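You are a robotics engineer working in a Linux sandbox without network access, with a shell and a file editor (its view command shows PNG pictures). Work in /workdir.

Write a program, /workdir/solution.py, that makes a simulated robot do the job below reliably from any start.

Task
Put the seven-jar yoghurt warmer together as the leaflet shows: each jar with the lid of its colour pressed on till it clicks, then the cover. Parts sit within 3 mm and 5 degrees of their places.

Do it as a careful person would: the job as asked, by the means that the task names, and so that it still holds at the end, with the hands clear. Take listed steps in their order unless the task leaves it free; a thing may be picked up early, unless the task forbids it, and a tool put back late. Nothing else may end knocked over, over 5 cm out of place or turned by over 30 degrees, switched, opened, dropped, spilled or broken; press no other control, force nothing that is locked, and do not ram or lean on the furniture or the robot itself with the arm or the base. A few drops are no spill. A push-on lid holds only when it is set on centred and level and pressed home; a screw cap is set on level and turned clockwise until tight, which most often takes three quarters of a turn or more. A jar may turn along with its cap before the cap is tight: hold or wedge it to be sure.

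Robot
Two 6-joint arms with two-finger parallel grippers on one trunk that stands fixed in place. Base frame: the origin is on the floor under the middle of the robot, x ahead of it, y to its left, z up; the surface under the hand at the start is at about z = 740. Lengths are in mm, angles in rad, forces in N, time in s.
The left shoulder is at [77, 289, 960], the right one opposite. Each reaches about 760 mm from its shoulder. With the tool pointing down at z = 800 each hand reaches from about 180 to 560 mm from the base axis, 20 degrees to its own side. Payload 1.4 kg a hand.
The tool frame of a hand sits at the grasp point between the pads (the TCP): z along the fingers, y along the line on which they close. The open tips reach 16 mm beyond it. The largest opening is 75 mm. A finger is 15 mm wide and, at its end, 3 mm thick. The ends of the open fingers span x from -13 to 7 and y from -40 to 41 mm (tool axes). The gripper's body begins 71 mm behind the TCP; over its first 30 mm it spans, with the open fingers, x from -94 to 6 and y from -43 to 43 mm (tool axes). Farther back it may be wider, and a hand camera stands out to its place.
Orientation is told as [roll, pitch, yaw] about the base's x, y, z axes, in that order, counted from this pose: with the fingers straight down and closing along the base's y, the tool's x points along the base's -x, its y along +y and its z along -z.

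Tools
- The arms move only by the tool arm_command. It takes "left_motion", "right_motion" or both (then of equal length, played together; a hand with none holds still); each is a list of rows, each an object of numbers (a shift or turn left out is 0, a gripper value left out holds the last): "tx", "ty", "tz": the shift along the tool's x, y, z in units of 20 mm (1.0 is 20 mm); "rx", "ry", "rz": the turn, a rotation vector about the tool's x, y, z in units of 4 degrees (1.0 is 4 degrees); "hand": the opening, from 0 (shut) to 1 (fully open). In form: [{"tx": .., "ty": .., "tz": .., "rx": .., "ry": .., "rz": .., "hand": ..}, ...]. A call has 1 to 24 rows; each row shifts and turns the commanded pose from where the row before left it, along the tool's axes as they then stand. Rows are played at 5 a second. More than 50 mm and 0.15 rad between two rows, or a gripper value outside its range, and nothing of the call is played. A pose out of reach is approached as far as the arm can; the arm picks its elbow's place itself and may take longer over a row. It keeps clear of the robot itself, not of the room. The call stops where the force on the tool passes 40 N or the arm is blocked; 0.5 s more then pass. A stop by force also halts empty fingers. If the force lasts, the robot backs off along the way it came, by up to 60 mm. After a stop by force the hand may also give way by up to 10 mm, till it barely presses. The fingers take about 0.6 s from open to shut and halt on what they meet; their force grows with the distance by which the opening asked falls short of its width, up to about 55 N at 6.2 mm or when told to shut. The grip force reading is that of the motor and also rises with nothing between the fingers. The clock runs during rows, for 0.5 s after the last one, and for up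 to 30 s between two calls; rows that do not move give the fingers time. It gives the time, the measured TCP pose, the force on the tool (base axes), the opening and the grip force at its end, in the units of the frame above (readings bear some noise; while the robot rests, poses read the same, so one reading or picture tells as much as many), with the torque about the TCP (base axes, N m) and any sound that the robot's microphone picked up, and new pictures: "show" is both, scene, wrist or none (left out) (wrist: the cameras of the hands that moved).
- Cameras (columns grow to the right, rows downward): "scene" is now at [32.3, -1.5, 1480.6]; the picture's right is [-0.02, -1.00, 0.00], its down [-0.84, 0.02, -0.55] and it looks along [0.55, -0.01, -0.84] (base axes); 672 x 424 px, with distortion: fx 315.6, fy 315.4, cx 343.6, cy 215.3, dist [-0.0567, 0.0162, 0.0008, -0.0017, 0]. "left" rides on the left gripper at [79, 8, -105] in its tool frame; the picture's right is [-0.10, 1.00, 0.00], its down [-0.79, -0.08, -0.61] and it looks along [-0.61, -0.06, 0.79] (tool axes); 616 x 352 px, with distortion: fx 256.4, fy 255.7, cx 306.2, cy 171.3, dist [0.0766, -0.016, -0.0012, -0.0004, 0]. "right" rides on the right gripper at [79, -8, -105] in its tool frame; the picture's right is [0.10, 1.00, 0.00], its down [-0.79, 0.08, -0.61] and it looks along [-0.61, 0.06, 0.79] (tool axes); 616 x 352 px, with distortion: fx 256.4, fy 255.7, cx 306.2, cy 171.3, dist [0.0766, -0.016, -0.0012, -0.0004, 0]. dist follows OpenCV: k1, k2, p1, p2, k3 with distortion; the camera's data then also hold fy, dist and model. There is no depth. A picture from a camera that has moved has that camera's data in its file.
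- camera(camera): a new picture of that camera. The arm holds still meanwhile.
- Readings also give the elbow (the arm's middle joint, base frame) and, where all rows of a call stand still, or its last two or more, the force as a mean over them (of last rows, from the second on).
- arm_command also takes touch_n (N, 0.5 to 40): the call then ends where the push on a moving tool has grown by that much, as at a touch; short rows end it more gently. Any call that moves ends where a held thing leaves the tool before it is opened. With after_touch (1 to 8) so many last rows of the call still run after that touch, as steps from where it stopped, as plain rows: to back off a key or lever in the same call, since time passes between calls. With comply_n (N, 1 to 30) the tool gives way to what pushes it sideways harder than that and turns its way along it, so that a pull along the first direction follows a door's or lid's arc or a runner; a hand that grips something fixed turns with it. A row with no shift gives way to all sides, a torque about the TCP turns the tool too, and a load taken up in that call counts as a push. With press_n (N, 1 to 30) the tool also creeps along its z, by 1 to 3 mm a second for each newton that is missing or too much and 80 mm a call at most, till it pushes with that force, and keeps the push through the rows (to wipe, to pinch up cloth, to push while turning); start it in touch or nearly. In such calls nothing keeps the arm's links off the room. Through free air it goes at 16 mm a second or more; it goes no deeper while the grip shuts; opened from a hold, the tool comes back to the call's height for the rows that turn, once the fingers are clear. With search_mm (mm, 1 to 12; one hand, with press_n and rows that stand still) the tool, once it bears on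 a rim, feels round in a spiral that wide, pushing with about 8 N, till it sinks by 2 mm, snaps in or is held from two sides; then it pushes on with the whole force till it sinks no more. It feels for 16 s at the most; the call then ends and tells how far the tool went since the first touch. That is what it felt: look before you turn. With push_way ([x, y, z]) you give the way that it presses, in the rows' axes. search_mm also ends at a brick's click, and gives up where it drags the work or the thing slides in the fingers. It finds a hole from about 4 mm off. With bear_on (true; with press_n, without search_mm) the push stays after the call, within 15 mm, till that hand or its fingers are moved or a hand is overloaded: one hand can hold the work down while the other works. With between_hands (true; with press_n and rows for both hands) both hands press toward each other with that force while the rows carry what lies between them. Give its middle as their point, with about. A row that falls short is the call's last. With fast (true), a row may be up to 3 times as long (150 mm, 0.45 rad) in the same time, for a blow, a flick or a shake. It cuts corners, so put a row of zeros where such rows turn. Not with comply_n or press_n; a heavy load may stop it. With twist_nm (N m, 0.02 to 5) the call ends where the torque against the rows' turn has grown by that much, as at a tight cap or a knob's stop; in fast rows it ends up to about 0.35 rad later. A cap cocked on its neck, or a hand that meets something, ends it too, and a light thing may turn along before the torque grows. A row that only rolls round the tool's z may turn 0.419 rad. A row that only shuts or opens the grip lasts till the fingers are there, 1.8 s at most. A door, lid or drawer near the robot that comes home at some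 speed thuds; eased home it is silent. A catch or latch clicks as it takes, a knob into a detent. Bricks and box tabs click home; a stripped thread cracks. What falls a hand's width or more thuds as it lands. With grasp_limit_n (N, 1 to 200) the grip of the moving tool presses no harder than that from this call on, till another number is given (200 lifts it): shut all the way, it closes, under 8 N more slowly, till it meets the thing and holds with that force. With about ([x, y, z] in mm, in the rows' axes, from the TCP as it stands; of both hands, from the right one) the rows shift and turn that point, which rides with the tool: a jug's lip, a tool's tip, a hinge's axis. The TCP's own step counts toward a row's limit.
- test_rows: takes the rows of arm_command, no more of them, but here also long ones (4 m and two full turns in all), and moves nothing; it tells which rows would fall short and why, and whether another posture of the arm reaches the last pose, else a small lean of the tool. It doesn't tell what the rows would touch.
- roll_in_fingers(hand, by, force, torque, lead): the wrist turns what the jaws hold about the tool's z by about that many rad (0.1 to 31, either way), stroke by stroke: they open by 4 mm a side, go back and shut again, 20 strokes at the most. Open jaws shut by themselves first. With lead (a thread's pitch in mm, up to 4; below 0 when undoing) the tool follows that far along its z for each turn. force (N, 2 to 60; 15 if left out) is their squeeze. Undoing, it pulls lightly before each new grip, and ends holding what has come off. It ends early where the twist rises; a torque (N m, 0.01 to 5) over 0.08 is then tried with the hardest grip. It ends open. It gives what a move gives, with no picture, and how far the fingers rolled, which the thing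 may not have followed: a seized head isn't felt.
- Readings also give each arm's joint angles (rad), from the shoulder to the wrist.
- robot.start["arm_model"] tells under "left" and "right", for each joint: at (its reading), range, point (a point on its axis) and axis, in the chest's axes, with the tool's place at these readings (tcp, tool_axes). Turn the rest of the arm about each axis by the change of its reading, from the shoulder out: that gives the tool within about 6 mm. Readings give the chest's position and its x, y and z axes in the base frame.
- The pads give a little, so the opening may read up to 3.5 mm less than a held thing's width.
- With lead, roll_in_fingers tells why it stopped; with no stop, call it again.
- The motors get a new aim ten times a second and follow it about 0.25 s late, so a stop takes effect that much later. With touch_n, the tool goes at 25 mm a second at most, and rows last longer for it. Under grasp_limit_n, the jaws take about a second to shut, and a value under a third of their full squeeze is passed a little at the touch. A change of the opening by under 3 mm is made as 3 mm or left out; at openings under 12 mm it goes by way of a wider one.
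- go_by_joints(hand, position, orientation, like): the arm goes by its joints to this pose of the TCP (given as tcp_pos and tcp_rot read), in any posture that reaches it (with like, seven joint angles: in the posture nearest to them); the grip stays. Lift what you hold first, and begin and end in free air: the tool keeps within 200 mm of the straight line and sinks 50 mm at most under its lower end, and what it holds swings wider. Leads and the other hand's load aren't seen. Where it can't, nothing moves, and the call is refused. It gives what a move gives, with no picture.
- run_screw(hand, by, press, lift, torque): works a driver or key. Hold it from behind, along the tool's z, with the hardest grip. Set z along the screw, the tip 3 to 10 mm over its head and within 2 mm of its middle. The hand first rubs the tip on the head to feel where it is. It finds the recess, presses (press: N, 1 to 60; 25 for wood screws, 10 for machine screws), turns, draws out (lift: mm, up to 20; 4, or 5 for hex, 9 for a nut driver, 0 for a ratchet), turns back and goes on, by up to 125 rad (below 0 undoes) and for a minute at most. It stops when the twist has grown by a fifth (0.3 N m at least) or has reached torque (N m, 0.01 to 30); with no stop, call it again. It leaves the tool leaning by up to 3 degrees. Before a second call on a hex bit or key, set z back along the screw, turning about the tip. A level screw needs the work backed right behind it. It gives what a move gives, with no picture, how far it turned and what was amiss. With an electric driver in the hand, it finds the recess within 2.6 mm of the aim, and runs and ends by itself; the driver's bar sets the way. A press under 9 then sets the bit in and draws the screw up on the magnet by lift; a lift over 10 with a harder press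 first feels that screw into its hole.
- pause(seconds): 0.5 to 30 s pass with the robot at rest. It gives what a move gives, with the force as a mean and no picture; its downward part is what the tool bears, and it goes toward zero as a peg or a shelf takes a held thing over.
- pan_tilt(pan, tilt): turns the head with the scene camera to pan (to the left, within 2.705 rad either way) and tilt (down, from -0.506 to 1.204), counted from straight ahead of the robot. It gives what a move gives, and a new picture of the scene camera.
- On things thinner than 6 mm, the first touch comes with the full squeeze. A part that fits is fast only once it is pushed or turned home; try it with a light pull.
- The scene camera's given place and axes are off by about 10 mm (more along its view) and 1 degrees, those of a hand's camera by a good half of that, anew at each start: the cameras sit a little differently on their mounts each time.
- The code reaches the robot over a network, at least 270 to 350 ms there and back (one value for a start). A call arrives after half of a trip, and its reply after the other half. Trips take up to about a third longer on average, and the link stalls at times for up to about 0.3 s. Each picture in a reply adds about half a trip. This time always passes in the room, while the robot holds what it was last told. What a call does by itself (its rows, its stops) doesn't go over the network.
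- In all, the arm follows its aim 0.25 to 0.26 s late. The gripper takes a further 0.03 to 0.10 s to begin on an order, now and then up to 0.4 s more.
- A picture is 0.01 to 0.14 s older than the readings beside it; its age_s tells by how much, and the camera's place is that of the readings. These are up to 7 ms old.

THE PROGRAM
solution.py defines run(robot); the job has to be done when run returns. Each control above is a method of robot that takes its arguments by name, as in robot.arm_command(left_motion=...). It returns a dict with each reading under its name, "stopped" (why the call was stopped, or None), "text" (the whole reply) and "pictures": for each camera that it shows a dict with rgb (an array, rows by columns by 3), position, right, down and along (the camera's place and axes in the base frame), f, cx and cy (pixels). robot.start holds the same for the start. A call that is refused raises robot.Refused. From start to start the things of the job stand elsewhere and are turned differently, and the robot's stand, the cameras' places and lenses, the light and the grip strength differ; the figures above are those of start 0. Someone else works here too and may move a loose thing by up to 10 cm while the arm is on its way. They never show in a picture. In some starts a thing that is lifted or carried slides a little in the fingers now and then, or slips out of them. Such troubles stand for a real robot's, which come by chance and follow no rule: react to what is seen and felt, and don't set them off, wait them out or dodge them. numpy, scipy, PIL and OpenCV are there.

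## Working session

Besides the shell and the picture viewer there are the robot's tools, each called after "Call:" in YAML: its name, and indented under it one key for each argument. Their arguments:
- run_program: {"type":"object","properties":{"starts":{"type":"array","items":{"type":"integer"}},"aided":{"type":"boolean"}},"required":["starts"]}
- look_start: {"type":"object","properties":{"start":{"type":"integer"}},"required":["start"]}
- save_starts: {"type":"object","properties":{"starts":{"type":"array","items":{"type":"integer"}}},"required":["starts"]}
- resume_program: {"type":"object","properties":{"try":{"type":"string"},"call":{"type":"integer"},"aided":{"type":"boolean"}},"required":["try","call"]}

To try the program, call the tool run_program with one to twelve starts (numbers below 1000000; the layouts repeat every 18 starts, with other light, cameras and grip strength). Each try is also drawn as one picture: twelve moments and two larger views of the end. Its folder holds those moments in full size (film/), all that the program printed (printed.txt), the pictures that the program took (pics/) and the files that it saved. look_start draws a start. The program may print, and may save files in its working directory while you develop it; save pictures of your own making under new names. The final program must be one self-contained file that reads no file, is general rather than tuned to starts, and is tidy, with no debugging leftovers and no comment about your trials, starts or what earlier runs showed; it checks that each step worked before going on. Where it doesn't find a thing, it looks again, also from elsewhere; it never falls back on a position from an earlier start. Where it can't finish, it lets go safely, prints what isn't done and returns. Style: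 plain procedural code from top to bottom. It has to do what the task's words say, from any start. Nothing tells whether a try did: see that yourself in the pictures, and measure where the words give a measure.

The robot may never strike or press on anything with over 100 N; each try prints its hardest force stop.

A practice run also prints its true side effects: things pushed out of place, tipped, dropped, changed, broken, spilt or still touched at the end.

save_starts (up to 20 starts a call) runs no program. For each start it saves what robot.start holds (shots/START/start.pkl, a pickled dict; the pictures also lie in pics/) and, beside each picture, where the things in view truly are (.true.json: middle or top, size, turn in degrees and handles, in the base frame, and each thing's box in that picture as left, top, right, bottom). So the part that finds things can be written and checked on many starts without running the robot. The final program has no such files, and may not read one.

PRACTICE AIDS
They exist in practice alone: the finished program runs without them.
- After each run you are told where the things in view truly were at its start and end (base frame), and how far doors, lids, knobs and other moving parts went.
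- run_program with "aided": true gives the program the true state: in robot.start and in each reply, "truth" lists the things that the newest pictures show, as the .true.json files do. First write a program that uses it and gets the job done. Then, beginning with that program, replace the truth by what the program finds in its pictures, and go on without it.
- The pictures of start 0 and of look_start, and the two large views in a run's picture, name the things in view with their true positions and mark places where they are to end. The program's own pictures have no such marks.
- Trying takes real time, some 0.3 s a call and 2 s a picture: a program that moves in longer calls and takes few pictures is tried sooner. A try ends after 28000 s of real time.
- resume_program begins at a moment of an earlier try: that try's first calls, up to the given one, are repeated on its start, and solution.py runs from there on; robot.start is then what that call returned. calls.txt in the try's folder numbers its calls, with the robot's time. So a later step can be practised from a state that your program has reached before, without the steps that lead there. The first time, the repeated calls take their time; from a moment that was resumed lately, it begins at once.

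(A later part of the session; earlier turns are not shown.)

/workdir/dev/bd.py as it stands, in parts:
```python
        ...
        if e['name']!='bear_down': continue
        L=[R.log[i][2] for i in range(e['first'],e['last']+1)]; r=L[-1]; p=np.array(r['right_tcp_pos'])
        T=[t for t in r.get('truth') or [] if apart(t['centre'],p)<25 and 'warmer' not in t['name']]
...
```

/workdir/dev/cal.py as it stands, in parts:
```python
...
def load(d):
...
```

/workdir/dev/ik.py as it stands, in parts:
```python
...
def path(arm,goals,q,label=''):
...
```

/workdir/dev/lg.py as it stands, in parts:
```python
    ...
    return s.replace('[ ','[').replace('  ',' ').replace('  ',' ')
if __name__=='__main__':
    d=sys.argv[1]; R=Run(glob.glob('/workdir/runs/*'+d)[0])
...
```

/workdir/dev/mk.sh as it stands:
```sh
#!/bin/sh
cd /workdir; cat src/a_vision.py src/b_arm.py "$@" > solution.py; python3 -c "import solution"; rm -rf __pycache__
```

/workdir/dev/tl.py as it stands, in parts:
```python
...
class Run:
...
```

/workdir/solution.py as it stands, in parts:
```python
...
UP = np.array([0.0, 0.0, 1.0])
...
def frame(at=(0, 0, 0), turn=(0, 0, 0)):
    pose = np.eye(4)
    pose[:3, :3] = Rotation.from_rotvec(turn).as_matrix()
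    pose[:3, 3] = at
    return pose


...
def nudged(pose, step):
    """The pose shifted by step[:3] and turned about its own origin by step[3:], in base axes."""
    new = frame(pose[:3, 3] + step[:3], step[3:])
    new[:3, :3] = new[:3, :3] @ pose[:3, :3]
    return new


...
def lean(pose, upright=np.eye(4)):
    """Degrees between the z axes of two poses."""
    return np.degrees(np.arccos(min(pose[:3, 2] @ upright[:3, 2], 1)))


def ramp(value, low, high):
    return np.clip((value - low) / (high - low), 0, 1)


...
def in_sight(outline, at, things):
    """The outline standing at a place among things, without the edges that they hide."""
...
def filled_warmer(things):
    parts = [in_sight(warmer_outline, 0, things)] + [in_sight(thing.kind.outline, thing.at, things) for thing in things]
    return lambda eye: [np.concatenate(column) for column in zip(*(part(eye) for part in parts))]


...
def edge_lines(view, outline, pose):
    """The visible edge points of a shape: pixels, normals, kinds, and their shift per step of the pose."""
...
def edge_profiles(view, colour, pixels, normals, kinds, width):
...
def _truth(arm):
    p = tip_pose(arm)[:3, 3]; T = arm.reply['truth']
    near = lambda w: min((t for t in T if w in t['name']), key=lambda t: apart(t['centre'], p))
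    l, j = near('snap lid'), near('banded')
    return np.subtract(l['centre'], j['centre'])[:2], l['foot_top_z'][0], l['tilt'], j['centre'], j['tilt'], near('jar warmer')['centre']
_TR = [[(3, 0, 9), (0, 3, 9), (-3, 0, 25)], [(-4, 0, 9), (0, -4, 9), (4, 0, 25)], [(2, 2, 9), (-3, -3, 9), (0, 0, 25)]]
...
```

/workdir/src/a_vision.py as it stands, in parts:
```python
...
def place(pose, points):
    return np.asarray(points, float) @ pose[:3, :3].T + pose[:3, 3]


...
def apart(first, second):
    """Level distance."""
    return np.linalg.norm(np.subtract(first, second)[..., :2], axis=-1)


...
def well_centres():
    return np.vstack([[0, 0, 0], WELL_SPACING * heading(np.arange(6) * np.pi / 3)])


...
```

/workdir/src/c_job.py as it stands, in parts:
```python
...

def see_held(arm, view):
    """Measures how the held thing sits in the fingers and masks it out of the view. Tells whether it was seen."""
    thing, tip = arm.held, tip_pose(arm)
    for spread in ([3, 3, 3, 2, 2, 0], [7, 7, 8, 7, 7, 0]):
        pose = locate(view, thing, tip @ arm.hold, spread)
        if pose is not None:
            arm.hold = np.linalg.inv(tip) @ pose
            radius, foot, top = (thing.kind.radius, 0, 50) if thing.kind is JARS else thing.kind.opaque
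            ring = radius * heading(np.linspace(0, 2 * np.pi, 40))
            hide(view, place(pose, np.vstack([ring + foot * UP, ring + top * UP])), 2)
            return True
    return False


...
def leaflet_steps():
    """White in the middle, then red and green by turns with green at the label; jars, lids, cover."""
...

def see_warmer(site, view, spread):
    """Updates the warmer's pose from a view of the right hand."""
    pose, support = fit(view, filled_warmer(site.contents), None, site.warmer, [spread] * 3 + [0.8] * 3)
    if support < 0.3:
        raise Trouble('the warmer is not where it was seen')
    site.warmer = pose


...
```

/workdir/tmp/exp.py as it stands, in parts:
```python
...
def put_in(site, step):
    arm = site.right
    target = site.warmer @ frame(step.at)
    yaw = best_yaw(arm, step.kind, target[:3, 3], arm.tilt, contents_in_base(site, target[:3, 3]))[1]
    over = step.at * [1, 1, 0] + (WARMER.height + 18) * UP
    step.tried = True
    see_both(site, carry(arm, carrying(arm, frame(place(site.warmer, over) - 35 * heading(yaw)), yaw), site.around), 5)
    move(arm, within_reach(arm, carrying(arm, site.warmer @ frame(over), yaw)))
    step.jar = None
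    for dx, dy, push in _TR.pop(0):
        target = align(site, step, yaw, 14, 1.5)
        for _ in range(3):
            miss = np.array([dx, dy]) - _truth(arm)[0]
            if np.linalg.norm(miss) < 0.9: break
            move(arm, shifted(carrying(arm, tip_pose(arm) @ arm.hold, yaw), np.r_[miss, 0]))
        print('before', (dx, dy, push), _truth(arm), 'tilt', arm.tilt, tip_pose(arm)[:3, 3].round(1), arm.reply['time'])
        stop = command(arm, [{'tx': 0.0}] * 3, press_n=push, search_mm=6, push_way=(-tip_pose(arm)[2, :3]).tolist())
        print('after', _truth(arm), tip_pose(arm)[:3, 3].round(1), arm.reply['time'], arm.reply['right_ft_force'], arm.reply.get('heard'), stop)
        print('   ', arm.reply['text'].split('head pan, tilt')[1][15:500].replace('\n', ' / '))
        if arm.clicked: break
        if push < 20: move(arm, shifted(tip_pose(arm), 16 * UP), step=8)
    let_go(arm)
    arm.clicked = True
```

View /workdir/tmp/a.png

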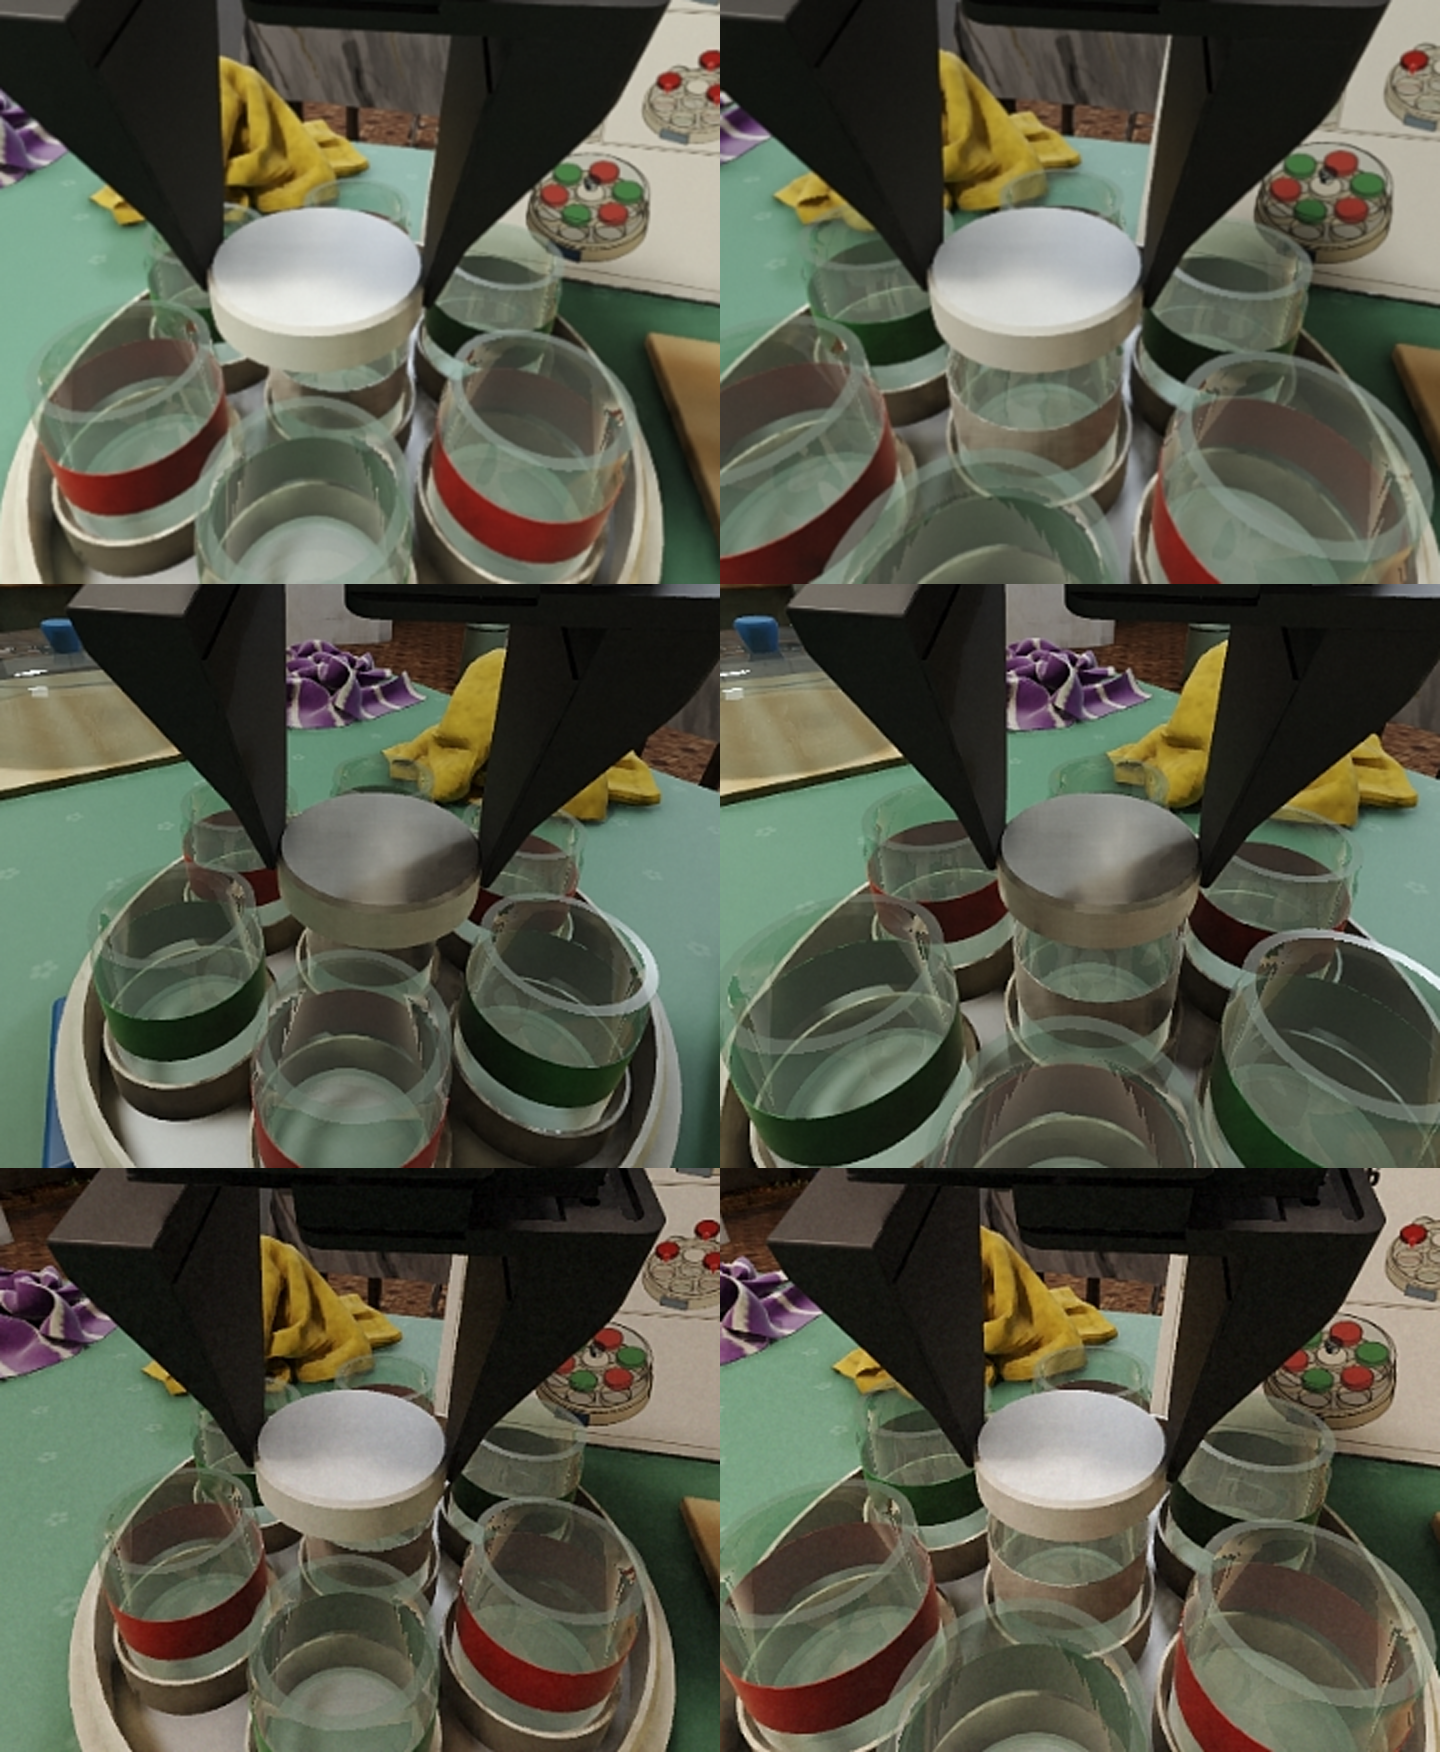

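```bash
cd /workdir && cat > tmp/v2.py <<'E'
import sys; sys.path.insert(0,'/workdir/dev')
from tl import *
for d in sorted(glob.glob('runs/018_*')):
    R=Run(d); E=pickle.load(open(d+'/ev.pkl','rb'))
    e=[e for e in E if e['name']=='put_in' and e['args'][1]['kind']=='lid'][0]
    site=e['args'][0]; ats=np.array([c['at'] for c in site['contents']]); W=site['warmer']
    T=[t for t in R.log[e['first']+1][2]['truth'] if 'banded' in t['name']]
    est=place(W,ats); tr=np.array([min(T,key=lambda t:apart(t['centre'],p))['centre'] for p in est])
    ok=apart(est,tr)<15
    A=est[ok,:2]-est[ok,:2].mean(0); B=tr[ok,:2]-tr[ok,:2].mean(0)
    th=np.arctan2((A[:,0]*B[:,1]-A[:,1]*B[:,0]).sum(),(A*B).sum()); Rm=np.array([[np.cos(th),-np.sin(th)],[np.sin(th),np.cos(th)]])
    res=A@Rm.T-B
    nom=np.array([well_centres()[k] for k in (0,2,4,6,1,3,5)])
    off=((ats-nom)@W[:3,:3].T)[:,:2]
    print(d[-8:],'res',' '.join('%.1f,%.1f'%tuple(r) for r in res),'| off',' '.join('%.1f,%.1f'%tuple(r) for r in off), 'scale %.3f'%np.sqrt((A**2).sum()/(B**2).sum()))
E
python3 tmp/v2.py
```

```text
8_start0 res -1.6,-0.4 0.9,0.8 0.2,-0.1 -0.9,-0.2 0.4,0.8 0.7,0.1 0.2,-1.0 | off 0.1,-0.4 0.5,0.7 -0.0,0.1 -0.1,0.6 0.1,0.5 0.4,0.3 0.1,0.1 scale 0.996
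8_start1 res -1.3,-0.6 0.5,0.8 0.1,0.5 0.7,0.1 1.0,-0.0 -0.4,-0.6 -0.6,-0.2 | off -0.6,0.1 0.6,0.1 0.4,0.7 1.3,0.7 1.1,0.2 0.3,0.2 0.6,-0.0 scale 0.994
_start13 res -2.1,-0.8 0.5,0.9 -0.1,-0.6 -0.7,-0.5 1.3,0.5 1.3,1.2 -0.3,-0.7 | off -0.5,-1.0 1.2,0.2 1.3,0.3 -1.1,-0.3 1.1,0.2 1.9,0.6 0.1,-0.3 scale 0.991
_start20 res -1.7,-1.1 0.1,0.2 0.0,0.0 -0.2,-0.4 0.8,0.7 0.7,0.5 0.3,0.0 | off -1.1,-0.1 0.8,-0.1 -0.0,-0.4 0.1,0.4 1.2,1.2 1.6,0.7 -0.1,-0.7 scale 0.997
_start21 res -1.6,-1.0 0.7,0.7 -0.3,-0.5 0.1,-0.1 0.2,0.5 1.3,0.9 -0.4,-0.6 | off -0.4,-0.0 1.0,-0.1 1.2,0.2 -0.2,0.0 1.0,-0.2 2.0,0.8 1.6,-0.8 scale 0.994
_start23 res -1.3,-0.6 0.4,-0.0 -0.1,-0.5 0.2,0.2 0.6,0.5 0.4,-0.0 -0.3,0.5 | off -0.5,0.0 0.4,-0.1 0.3,0.5 0.2,0.3 0.8,-0.2 -0.0,-0.8 1.3,-0.0 scale 1.000
_start24 res -1.2,0.1 0.7,0.7 -0.5,-0.2 0.9,0.1 1.3,0.2 -0.1,-1.0 -1.0,0.1 | off -0.2,0.1 1.6,-0.0 0.9,0.6 0.5,0.1 0.8,0.5 0.2,0.1 0.0,-0.1 scale 0.993
8_start4 res -1.5,-0.1 0.3,0.9 -0.1,-0.3 0.4,-0.3 0.3,0.0 0.4,-0.2 0.2,-0.1 | off -0.3,-1.3 0.4,0.5 0.5,-0.3 0.5,0.4 1.2,-0.4 0.9,-0.3 0.7,-0.2 scale 0.996
```

```bash
cd /workdir && dev/mk.sh src/c_job.py && cp solution.py tmp/S.py && cat > tmp/v3.py <<'E'
import sys; sys.path[:0]=['/workdir/dev','/workdir/tmp']
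from tl import *
import S
from types import SimpleNamespace as N
KIND={'jar':S.JARS,'lid':S.LIDS}
def refine(view,outline,colour,guess,spread,widths=(2.5,1.5,1.5)):
    spread=np.r_[spread[:3],np.radians(spread[3:])]+1e-6; step=np.zeros(6)
    for width in widths:
        pixels, normals, kinds, slopes = S.edge_lines(view, outline, nudged(guess, step))
        if len(pixels) < 12: return guess, 0.0
        offsets, profiles = S.edge_profiles(view, colour, pixels, normals, kinds, width + 0.5)
        peak = profiles[:, 1:-1].argmax(1) + 1
        before, top, after = (profiles[np.arange(len(peak)), peak + k] for k in (-1, 0, 1))
        miss = offsets[peak] + 0.25 * np.clip((after - before) / np.maximum(2 * top - before - after, 1e-6), -1, 1)
        weight = top * (top >= np.maximum(before, after)) * (top > 0.1)
        change = np.zeros(6)
        for _ in range(8):
            trust = weight / (0.5 ** 2 + (miss - slopes @ change) ** 2)
            change = np.linalg.solve((slopes.T * trust) @ slopes + np.diag(4 / spread ** 2), slopes.T @ (trust * miss) - 4 * step / spread ** 2)
        step = step + change
    return nudged(guess, step), float(np.mean(ramp(weight, 0.1, 0.25) * (abs(miss - slopes @ change) < 0.8)))
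def own(things,thing):
    around=[o for o in things if o is not thing]+[thing]
    return S.in_sight(S.JAR,0,[N(kind=o.kind,at=o.at-thing.at) for o in around])
def evaluate(mode,runs):
    rows=[]
    for d in runs:
        R=Run(d); E=pickle.load(open(d+'/ev.pkl','rb')); steps=S.leaflet_steps(); 
        for e in E:
            if e['name']=='inspect' and e['args'][1]['kind']=='jar' and e.get('result') is not None:
                k=len(e['args'][0]['contents']); fs=[f for f in R.fits if f['call']==e['last']]; v=R.view(fs[0]); W=fs[0]['pose']; P=e['result']; st=steps[k]
                if mode=='old': st.at[:2]=P[:2,3]
                if mode=='mid': st.at[:2]=place(P,50*UP)[:2]
                if mode=='flat':
                    p,_=refine(v,own(steps[:k],st),st.colour,W@frame(np.r_[place(P,50*UP)[:2],32]),[2,2,.2,0,0,0]); st.at[:2]=(np.linalg.inv(W)@p)[:2,3]
                steps[k+7].at[:2]=st.at[:2]
            if e['name']=='align' and e['args'][1]['kind']=='lid':
                k=len(e['args'][0]['contents']); st=steps[k]
                if d.endswith('start1') and e['first']>160: continue
                for c in range(e['first']+1,e['last']+1):
                    fs={('held' if 'see_held' in f['by'] else f['by'][-1]):f for f in R.fits if f['call']==c}
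                    if 'see_warmer' not in fs: continue
                    f=fs['see_warmer']; v=R.view(f); lid=place(fs['held']['pose'],6*UP); T=R.log[c][2]['truth']
                    near=lambda w:min((t for t in T if w in t['name']),key=lambda t:apart(t['centre'],lid))
                    true=np.subtract(near('banded')['centre'],near('snap lid')['centre'])[:2]
                    if np.linalg.norm(true)>4: continue
                    W,s=refine(v,S.filled_warmer(steps[:k]),None,f['pose'],[2,2,2,.8,.8,.8])
                    p,s2=refine(v,own(steps[:k],st.jar),st.colour,W@frame(st.jar.at),[1.5,1.5,.5,0,0,0])
                    view=(lid-f['cam'][:3,3])[:2]; view/=np.linalg.norm(view); M=np.array([view,[-view[1],view[0]]])
                    rows.append((d[9:],c,st.colour,M@((place(W,st.jar.at+63*UP)-lid)[:2]-true),M@((place(p,63*UP)-lid)[:2]-true),s2,lid,W,fs['held']['pose'],near('snap lid'),near('banded')))
    for col in('white','red','green'):
        r=[x for x in rows if x[2]==col]; A=np.array([x[3] for x in r]); B=np.array([x[4] for x in r])
        print(mode,col,len(r),'a',A.mean(0),A.std(0),'max %.1f'%np.linalg.norm(A,axis=1).max(),'| b',B.mean(0),B.std(0),'max %.1f'%np.linalg.norm(B,axis=1).max())
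    return rows
if __name__=='__main__':
    runs=sorted(glob.glob('runs/018_*'))+['runs/015_start12']
    for mode in('old','nominal','mid','flat'): rows=evaluate(mode,runs)
    for x in rows:
        if np.linalg.norm(x[4])>1.3: print(x[0],x[1],x[2],x[3].round(1),x[4].round(1),round(x[5],2),'dz %.1f'%(x[8][2,3]-place(x[7],32*UP)[2]-(x[9]['foot_top_z'][0]-x[10]['foot_top_z'][0])),'lean %.1f %.1f'%(lean(x[7]),lean(x[8])),x[9]['tilt'])
E
time python3 tmp/v3.py
```

```text
old white 23 a [-1.47  0.64] [0.57 0.68] max 3.0 | b [-1.32  0.01] [0.97 0.61] max 4.1
old red 48 a [-0.36 -0.23] [1.03 0.42] max 2.8 | b [-0.48 -0.26] [0.78 0.41] max 2.4
old green 16 a [ 0.   -0.44] [0.72 0.44] max 1.6 | b [-0.46 -0.09] [0.4  0.33] max 1.3
nominal white 23 a [-0.01  0.61] [0.72 0.9 ] max 2.4 | b [-0.29  0.02] [1.14 0.56] max 4.0
nominal red 48 a [-0.96 -0.33] [1.15 0.77] max 4.9 | b [-0.73 -0.26] [0.77 0.44] max 2.6
nominal green 16 a [-1.04 -0.42] [0.57 0.58] max 2.3 | b [-0.7  -0.13] [0.38 0.34] max 1.4
mid white 23 a [-1.08  0.48] [0.54 0.65] max 2.0 | b [-0.79  0.01] [1.03 0.55] max 4.0
mid red 48 a [-0.36 -0.25] [1.04 0.38] max 2.9 | b [-0.41 -0.26] [0.84 0.41] max 2.8
mid green 16 a [ 0.41 -0.38] [0.72 0.59] max 1.5 | b [-0.37 -0.08] [0.43 0.33] max 1.2
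flat white 23 a [-0.69  0.42] [0.94 0.55] max 2.4 | b [-0.33  0.09] [0.72 0.38] max 1.8
flat red 48 a [-1.19 -0.19] [1.01 0.44] max 4.4 | b [-0.59 -0.28] [0.8 0.4] max 2.5
flat green 16 a [ 0.18 -0.24] [0.66 0.7 ] max 1.9 | b [-0.62 -0.06] [0.44 0.34] max 1.3
start0 139 white [-1.3  1. ] [-1.3  0.6] 0.32 dz 0.0 lean 0.7 0.6 1
start0 177 red [-2.1 -0.3] [-1.4  0.5] 0.76 dz -0.3 lean 0.3 0.5 0
start0 178 red [-2.  -1.1] [-1.3 -0.3] 0.71 dz -0.6 lean 0.3 0.9 0
start13 136 white [1.1 1.5] [1.5 1.1] 0.41 dz 1.2 lean 1.1 2.0 1
start13 215 red [-4.4 -0.4] [-2.5 -0.3] 0.81 dz -0.9 lean 1.2 1.3 1
start21 189 red [-3.4 -0.4] [-1.7 -0.6] 0.75 dz -0.3 lean 0.7 1.8 1
start21 190 red [-3.7 -0. ] [-1.9 -0.3] 0.62 dz -0.8 lean 0.9 0.8 0
start23 174 red [-1.7  0.5] [-1.7  0.2] 0.78 dz -0.4 lean 0.4 0.6 0
start23 175 red [-1.3 -0. ] [-1.2 -0.5] 0.89 dz 0.5 lean 0.5 0.3 0
start23 176 red [-1.2 -0.3] [-1.3 -0.7] 0.87 dz 0.4 lean 0.3 0.8 0
start23 177 red [-1.2 -0.3] [-1.1 -0.8] 0.82 dz 0.1 lean 0.5 0.3 0
start23 178 red [-1.9 -0.1] [-1.8 -0.6] 0.88 dz -0.1 lean 0.5 0.9 0
start24 183 red [-2.   0.2] [-2.2 -0. ] 0.83 dz -0.1 lean 0.3 0.5 0
start12 133 white [-2.3  0.7] [-1.3  0.1] 0.35 dz 1.0 lean 0.6 0.6 1
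start12 173 red [-2.4 -1.3] [-1.3 -0.6] 0.71 dz -0.1 lean 0.4 0.7 1
start12 214 red [-1.9  0.1] [-1.3 -0.1] 0.85 dz 0.4 lean 1.4 0.5 0
start12 257 green [-0.4 -1.2] [-1.2 -0.6] 0.72 dz -0.9 lean 0.5 0.2 0
real	1m9.531s
user	1m3.957s
sys	0m1.408s
```

```bash
cd /workdir && cat > tmp/v4.py <<'E'
import sys; sys.path[:0]=['/workdir/dev','/workdir/tmp']
from tl import *
for d in sorted(glob.glob('runs/018_*'))+['runs/015_start12']:
    R=Run(d); E=pickle.load(open(d+'/ev.pkl','rb'))
    for e in E:
        if e['name']=='align' and e['args'][1]['kind']=='lid' and 'result' in e:
            c=e['last']; f=[f for f in R.fits if f['call']==c and 'see_held' in f['by']][-1]
            r0=(np.linalg.inv(e['result'])@f['pose'])[2,3]; z0=R.log[c][2]['right_tcp_pos'][2]; s=''
            for k in range(c,c+6):
                r=R.log[k][2]; p=np.array(r['right_tcp_pos']); T=r['truth']
                near=lambda w:min((t for t in T if w in t['name']),key=lambda t:apart(t['centre'],p))
                l,j=near('snap lid'),near('banded')
                s+=' | %4.1f F%2.0f %2d t%d %+d%+d'%(r0+p[2]-z0,r['right_ft_force'][2],l['centre'][2]-837,l['tilt'],*np.subtract(l['centre'],j['centre'])[:2])
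            print('%2s'%d.split('start')[1],c,e['args'][1]['colour'][0],s)
E
python3 tmp/v4.py
```

```text
 0 141 w  | 11.3 F-1 12 t1 -2+1 |  9.5 F 2 11 t1 -1+1 |  7.3 F 7  9 t2 +0+0 | -0.0 F 6  2 t1 +0+1 | -0.8 F 9  1 t1 +0+1 | -2.3 F12  0 t0 +0+0
 0 160 r  | 12.5 F-1 13 t1 +1+1 |  9.6 F 1 10 t1 +0+2 |  4.4 F 1  5 t1 +0+1 |  0.9 F 5  2 t1 +0+0 | -0.9 F14  1 t1 +0+0 | -2.0 F18  0 t0 +0+0
 0 179 r  | 12.7 F 0 14 t0 +0+0 |  8.2 F 1 10 t0 -1+1 |  4.6 F 1  6 t0 -1+1 |  0.0 F 1  2 t1 +0+0 | -0.6 F 7  2 t0 +0+0 | -1.7 F 7  2 t0 +0+0
 1 153 w  | 13.8 F 1 14 t1 -7-5 |  8.7 F 4  9 t1 -7-5 |  7.4 F 7  9 t1 -7-5 |  5.6 F16  9 t1 -8-5 |  3.7 F26  9 t2 -7-4 | -11.1 F 2  5 t18 -8-5
 1 177 w  | 11.1 F-0 13 t2 -9-4 |  8.5 F 0 11 t2 -7-4 |  7.5 F 4 10 t2 -6-4 |  5.9 F14  9 t1 -6-4 |  0.5 F18  5 t16 -6-3 | -0.5 F19  5 t16 -6-3
 1 241 w  | 13.2 F-0 14 t2 -7-3 |  9.2 F 3 10 t1 -8-3 |  8.0 F10 10 t0 -9-3 |  2.4 F14  5 t19 -11-2 |  1.2 F17  5 t19 -11-2 |  0.2 F25  5 t20 -11-2
 1 280 w  | 13.4 F-1 13 t180 -8-6 |  9.1 F 7 10 t180 -8-5 |  8.1 F 8 10 t179 -8-5 |  6.1 F20  9 t180 -8-5 |  1.6 F27  9 t180 -9-5 | -15.2 F 0  9 t180 -9-5
 1 311 w  | 11.8 F-2 12 t180 -9-5 |  9.3 F-0 10 t180 -9-5 |  8.5 F 8 10 t180 -9-5 |  6.1 F19  9 t180 -9-5 |  1.9 F27  9 t180 -9-4 | -14.9 F-0  9 t180 -9-5
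 1 329 w  | 11.7 F-0 12 t179 -9-6 |  8.8 F 6 10 t180 -10-6 |  8.4 F 6 10 t180 -10-6 |  6.0 F19 10 t179 -10-6 |  2.8 F27  9 t180 -10-6 | -13.6 F 1  9 t180 -10-6
13 136 w  | 14.1 F 0 14 t1 +0+1 | 10.3 F 4 10 t2 +1+2 |  5.1 F 4  5 t9 +2+3 |  3.7 F 9  5 t10 +2+2 |  1.4 F15  4 t11 +1+2 |  0.2 F22  4 t11 +1+2
13 173 w  | 11.8 F-0 12 t1 +0+1 |  8.5 F 0  9 t1 +0+1 |  4.8 F 1  5 t1 +1+1 |  0.9 F 6  2 t0 +1+0 | -0.9 F12  1 t0 +1+0 | -1.6 F12  1 t0 +1+0
13 195 r  | 12.5 F-1 13 t1 +0+0 | 10.2 F 0 11 t1 +1+0 |  2.7 F-0  4 t1 +0+0 |  0.8 F 4  2 t1 +0+0 | -0.6 F10  2 t1 +0+0 | -1.6 F16  1 t1 +0+0
13 215 r  | 12.8 F 0 16 t1 -2-2 |  6.4 F 0  9 t1 -1+0 |  3.8 F 0  6 t1 -1-1 |  1.5 F 1  5 t1 -1-1 | -1.6 F 5  2 t1 +0+0 | -2.4 F 6  2 t1 +1+0
20 160 w  | 12.5 F 1 13 t2 +0-1 |  7.6 F-1  8 t2 +0+1 |  4.5 F 1  5 t2 -1+1 |  1.0 F 3  2 t2 +1+2 | -0.6 F 8  2 t1 +1+0 | -1.8 F13  1 t2 +1+0
20 182 r  | 12.6 F-0 13 t1 +0-1 |  9.7 F 0 11 t1 +0+0 |  4.1 F-1  5 t1 +0+1 |  0.2 F 5  2 t1 +0+1 | -0.5 F10  1 t1 +0+1 | -1.4 F14  1 t1 +1+1
20 203 r  | 14.2 F 0 16 t0 +0+0 |  7.9 F 0  9 t1 -1+0 |  2.7 F 1  4 t1 +0+1 |  0.6 F 4  2 t0 +1+0 | -0.8 F 4  2 t0 +1+0 | -1.0 F10  1 t0 +1+0
21 142 w  | 13.8 F-1 14 t1 +0+0 |  8.8 F 0  9 t1 +1-1 |  2.7 F-0  3 t1 +0+0 |  1.7 F 4  2 t1 +0+0 | -0.4 F10  1 t1 +0+0 | -1.4 F11  1 t1 +1+0
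21 163 r  | 13.4 F 1 14 t1 +0-1 |  7.4 F 1  8 t0 +0-1 |  2.1 F 2  2 t1 -1-1 |  1.4 F 4  2 t1 +0-1 | -0.3 F 9  2 t1 +0+0 | -1.5 F16  1 t1 +0+0
21 190 r  | 12.6 F-0 14 t0 -1-1 |  8.1 F-0 10 t0 -2-1 |  4.1 F 1  6 t1 -1-1 |  0.6 F 1  2 t0 -1+0 | -1.4 F 4  2 t0 +1+0 | -1.3 F 8  2 t0 +1+0
23 134 w  | 13.7 F-0 15 t1 -1-2 |  8.7 F-1 10 t0 -2-3 |  7.4 F 6  9 t1 -1-1 |  4.6 F11  8 t3 +2+2 | -2.8 F14  0 t0 +0+0 | -9.0 F 0  0 t0 +0+0
23 154 r  | 12.7 F 0 14 t1 -1-1 |  9.5 F 0 11 t1 -1-1 |  3.2 F 0  4 t1 -1+0 |  1.0 F 2  2 t1 +0+0 | -0.6 F 9  1 t1 +0+0 | -1.7 F14  1 t1 +0+0
23 178 r  | 14.3 F 0 15 t0 -1-1 |  8.4 F 0 10 t0 -1+0 |  7.5 F 4 10 t1 +1+0 | -0.8 F 1  2 t0 +0+0 | -1.3 F 6  2 t0 +0+0 | -1.5 F 8  2 t0 +0+0
24 145 w  | 12.8 F-0 13 t0 -1-1 |  9.0 F 3  9 t2 -2+0 |  6.9 F 7  9 t3 -2-1 |  0.5 F 5  2 t4 -1+1 | -1.0 F12  1 t2 +0+1 | -2.5 F14  0 t0 +0+0
24 165 r  | 12.0 F-1 13 t1 -1+0 |  9.5 F 0 11 t1 -1+1 |  2.1 F 1  4 t1 +0+0 |  0.7 F 2  2 t1 +0+0 | -1.0 F10  1 t1 +0+0 | -1.6 F14  1 t1 +1+0
24 183 r  | 13.7 F 2 15 t0 -2-1 |  7.1 F 1  8 t0 -1-1 |  2.2 F-0  3 t0 -1+0 |  1.3 F 0  3 t0 +0+0 | -0.6 F 6  2 t0 +0+0 | -1.6 F11  1 t0 +1+1
 4 158 w  | 12.9 F-1 14 t0 +0+1 |  7.1 F 0  8 t0 +1+1 |  4.0 F 0  4 t0 +0+0 |  0.6 F 1  2 t1 +1+1 | -0.6 F 7  2 t0 +1+1 | -1.5 F13  1 t0 +1+1
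 4 180 r  | 12.4 F 0 14 t1 -1+0 |  8.8 F 1 10 t1 -1+1 |  2.4 F 1  3 t0 -1+0 |  0.6 F-0  2 t0 -1+0 | -0.5 F 8  2 t1 +0+0 | -1.9 F10  1 t0 +0+0
 4 204 r  | 13.1 F-1 14 t0 -1-1 |  8.1 F-0 10 t1 -1-1 |  4.8 F 0  7 t1 +0+0 | -0.0 F-1  2 t0 +1-1 | -0.4 F 6  2 t0 +1+0 | -1.3 F 6  2 t1 +1+0
 4 245 r  | 12.5 F-0 13 t1 +0+0 |  6.7 F 0  8 t1 +0+0 |  4.6 F-0  6 t1 +1-1 |  0.7 F 2  2 t1 +0+0 | -0.8 F10  1 t1 +1+0 | -1.8 F13  1 t1 +0+0
 4 266 g  | 12.4 F-0 13 t0 +0+0 |  9.4 F 0 11 t0 -1+0 |  4.1 F-0  6 t0 +0+0 |  0.3 F 2  2 t0 +0+0 | -0.5 F10  2 t0 +0+0 | -1.5 F15  1 t0 +0+0
 4 287 g  | 14.2 F 0 15 t0 -1-1 |  7.4 F 0  9 t0 -1+0 |  4.1 F 1  5 t0 -1+0 |  0.4 F 2  2 t0 +0+0 | -0.7 F 7  1 t1 +1+0 | -0.7 F 8  2 t1 +1+0
 4 321 g  | 11.8 F-0 14 t1 -1-1 |  9.7 F 0 12 t1 -1-1 |  4.1 F 0  7 t1 -1-1 |  0.8 F 1  2 t1 +0+0 | -1.2 F 4  2 t1 +0+0 | -2.2 F 6  2 t0 +0+1
12 135 w  | 13.4 F-0 14 t1 -1+0 |  8.7 F 0  9 t1 -1-1 |  2.9 F-1  3 t1 +0-1 |  1.1 F 3  2 t1 +0+0 | -0.4 F10  1 t1 +0+0 | -1.9 F13  0 t0 +0+0
12 155 r  | 14.0 F-1 14 t1 +0+0 |  8.5 F 0  9 t0 +1+0 |  3.0 F 1  3 t1 +1+0 |  1.3 F 3  2 t1 +1+0 | -1.1 F12  0 t0 +0+0 | -0.2 F 2  0 t0 +0+0
12 173 r  | 12.5 F 2 14 t1 -2+0 |  8.8 F 0 11 t0 -2+0 |  2.9 F-1  5 t0 +0-1 |  1.4 F 1  3 t0 -1+0 | -1.1 F 8  2 t0 +0+0 | -1.9 F10  1 t0 +1+0
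12 214 r  | 10.7 F-0 12 t0 -1-1 |  8.6 F 0 10 t0 +0+0 |  5.2 F-0  7 t1 +1+0 | -0.3 F 1  2 t0 +0+0 | -1.1 F 8  1 t1 +1+0 | -1.9 F11  1 t1 +1+0
12 237 g  | 13.1 F-0 14 t1 +0+0 |  9.1 F 2 10 t1 +0+0 |  3.5 F 1  5 t1 +1-1 |  0.5 F 3  2 t1 +0+0 | -0.9 F12  1 t1 +0+1 | -2.4 F15  0 t0 +0+0
12 257 g  |  9.9 F-0 11 t0 +0-1 |  9.0 F 1 10 t0 +0-1 |  4.1 F 0  6 t0 +0+0 |  0.4 F 2  2 t1 +0+0 | -0.7 F 8  2 t1 +0+0 | -2.0 F11  1 t1 +1+1
12 292 g  | 12.8 F 0 14 t0 -1+0 |  8.7 F 0 10 t0 +0+1 |  2.2 F 0  3 t0 +0+0 |  1.2 F 2  2 t1 +0+0 |  0.0 F 7  2 t0 +1+0 | -1.1 F 9  2 t0 +1+0
```

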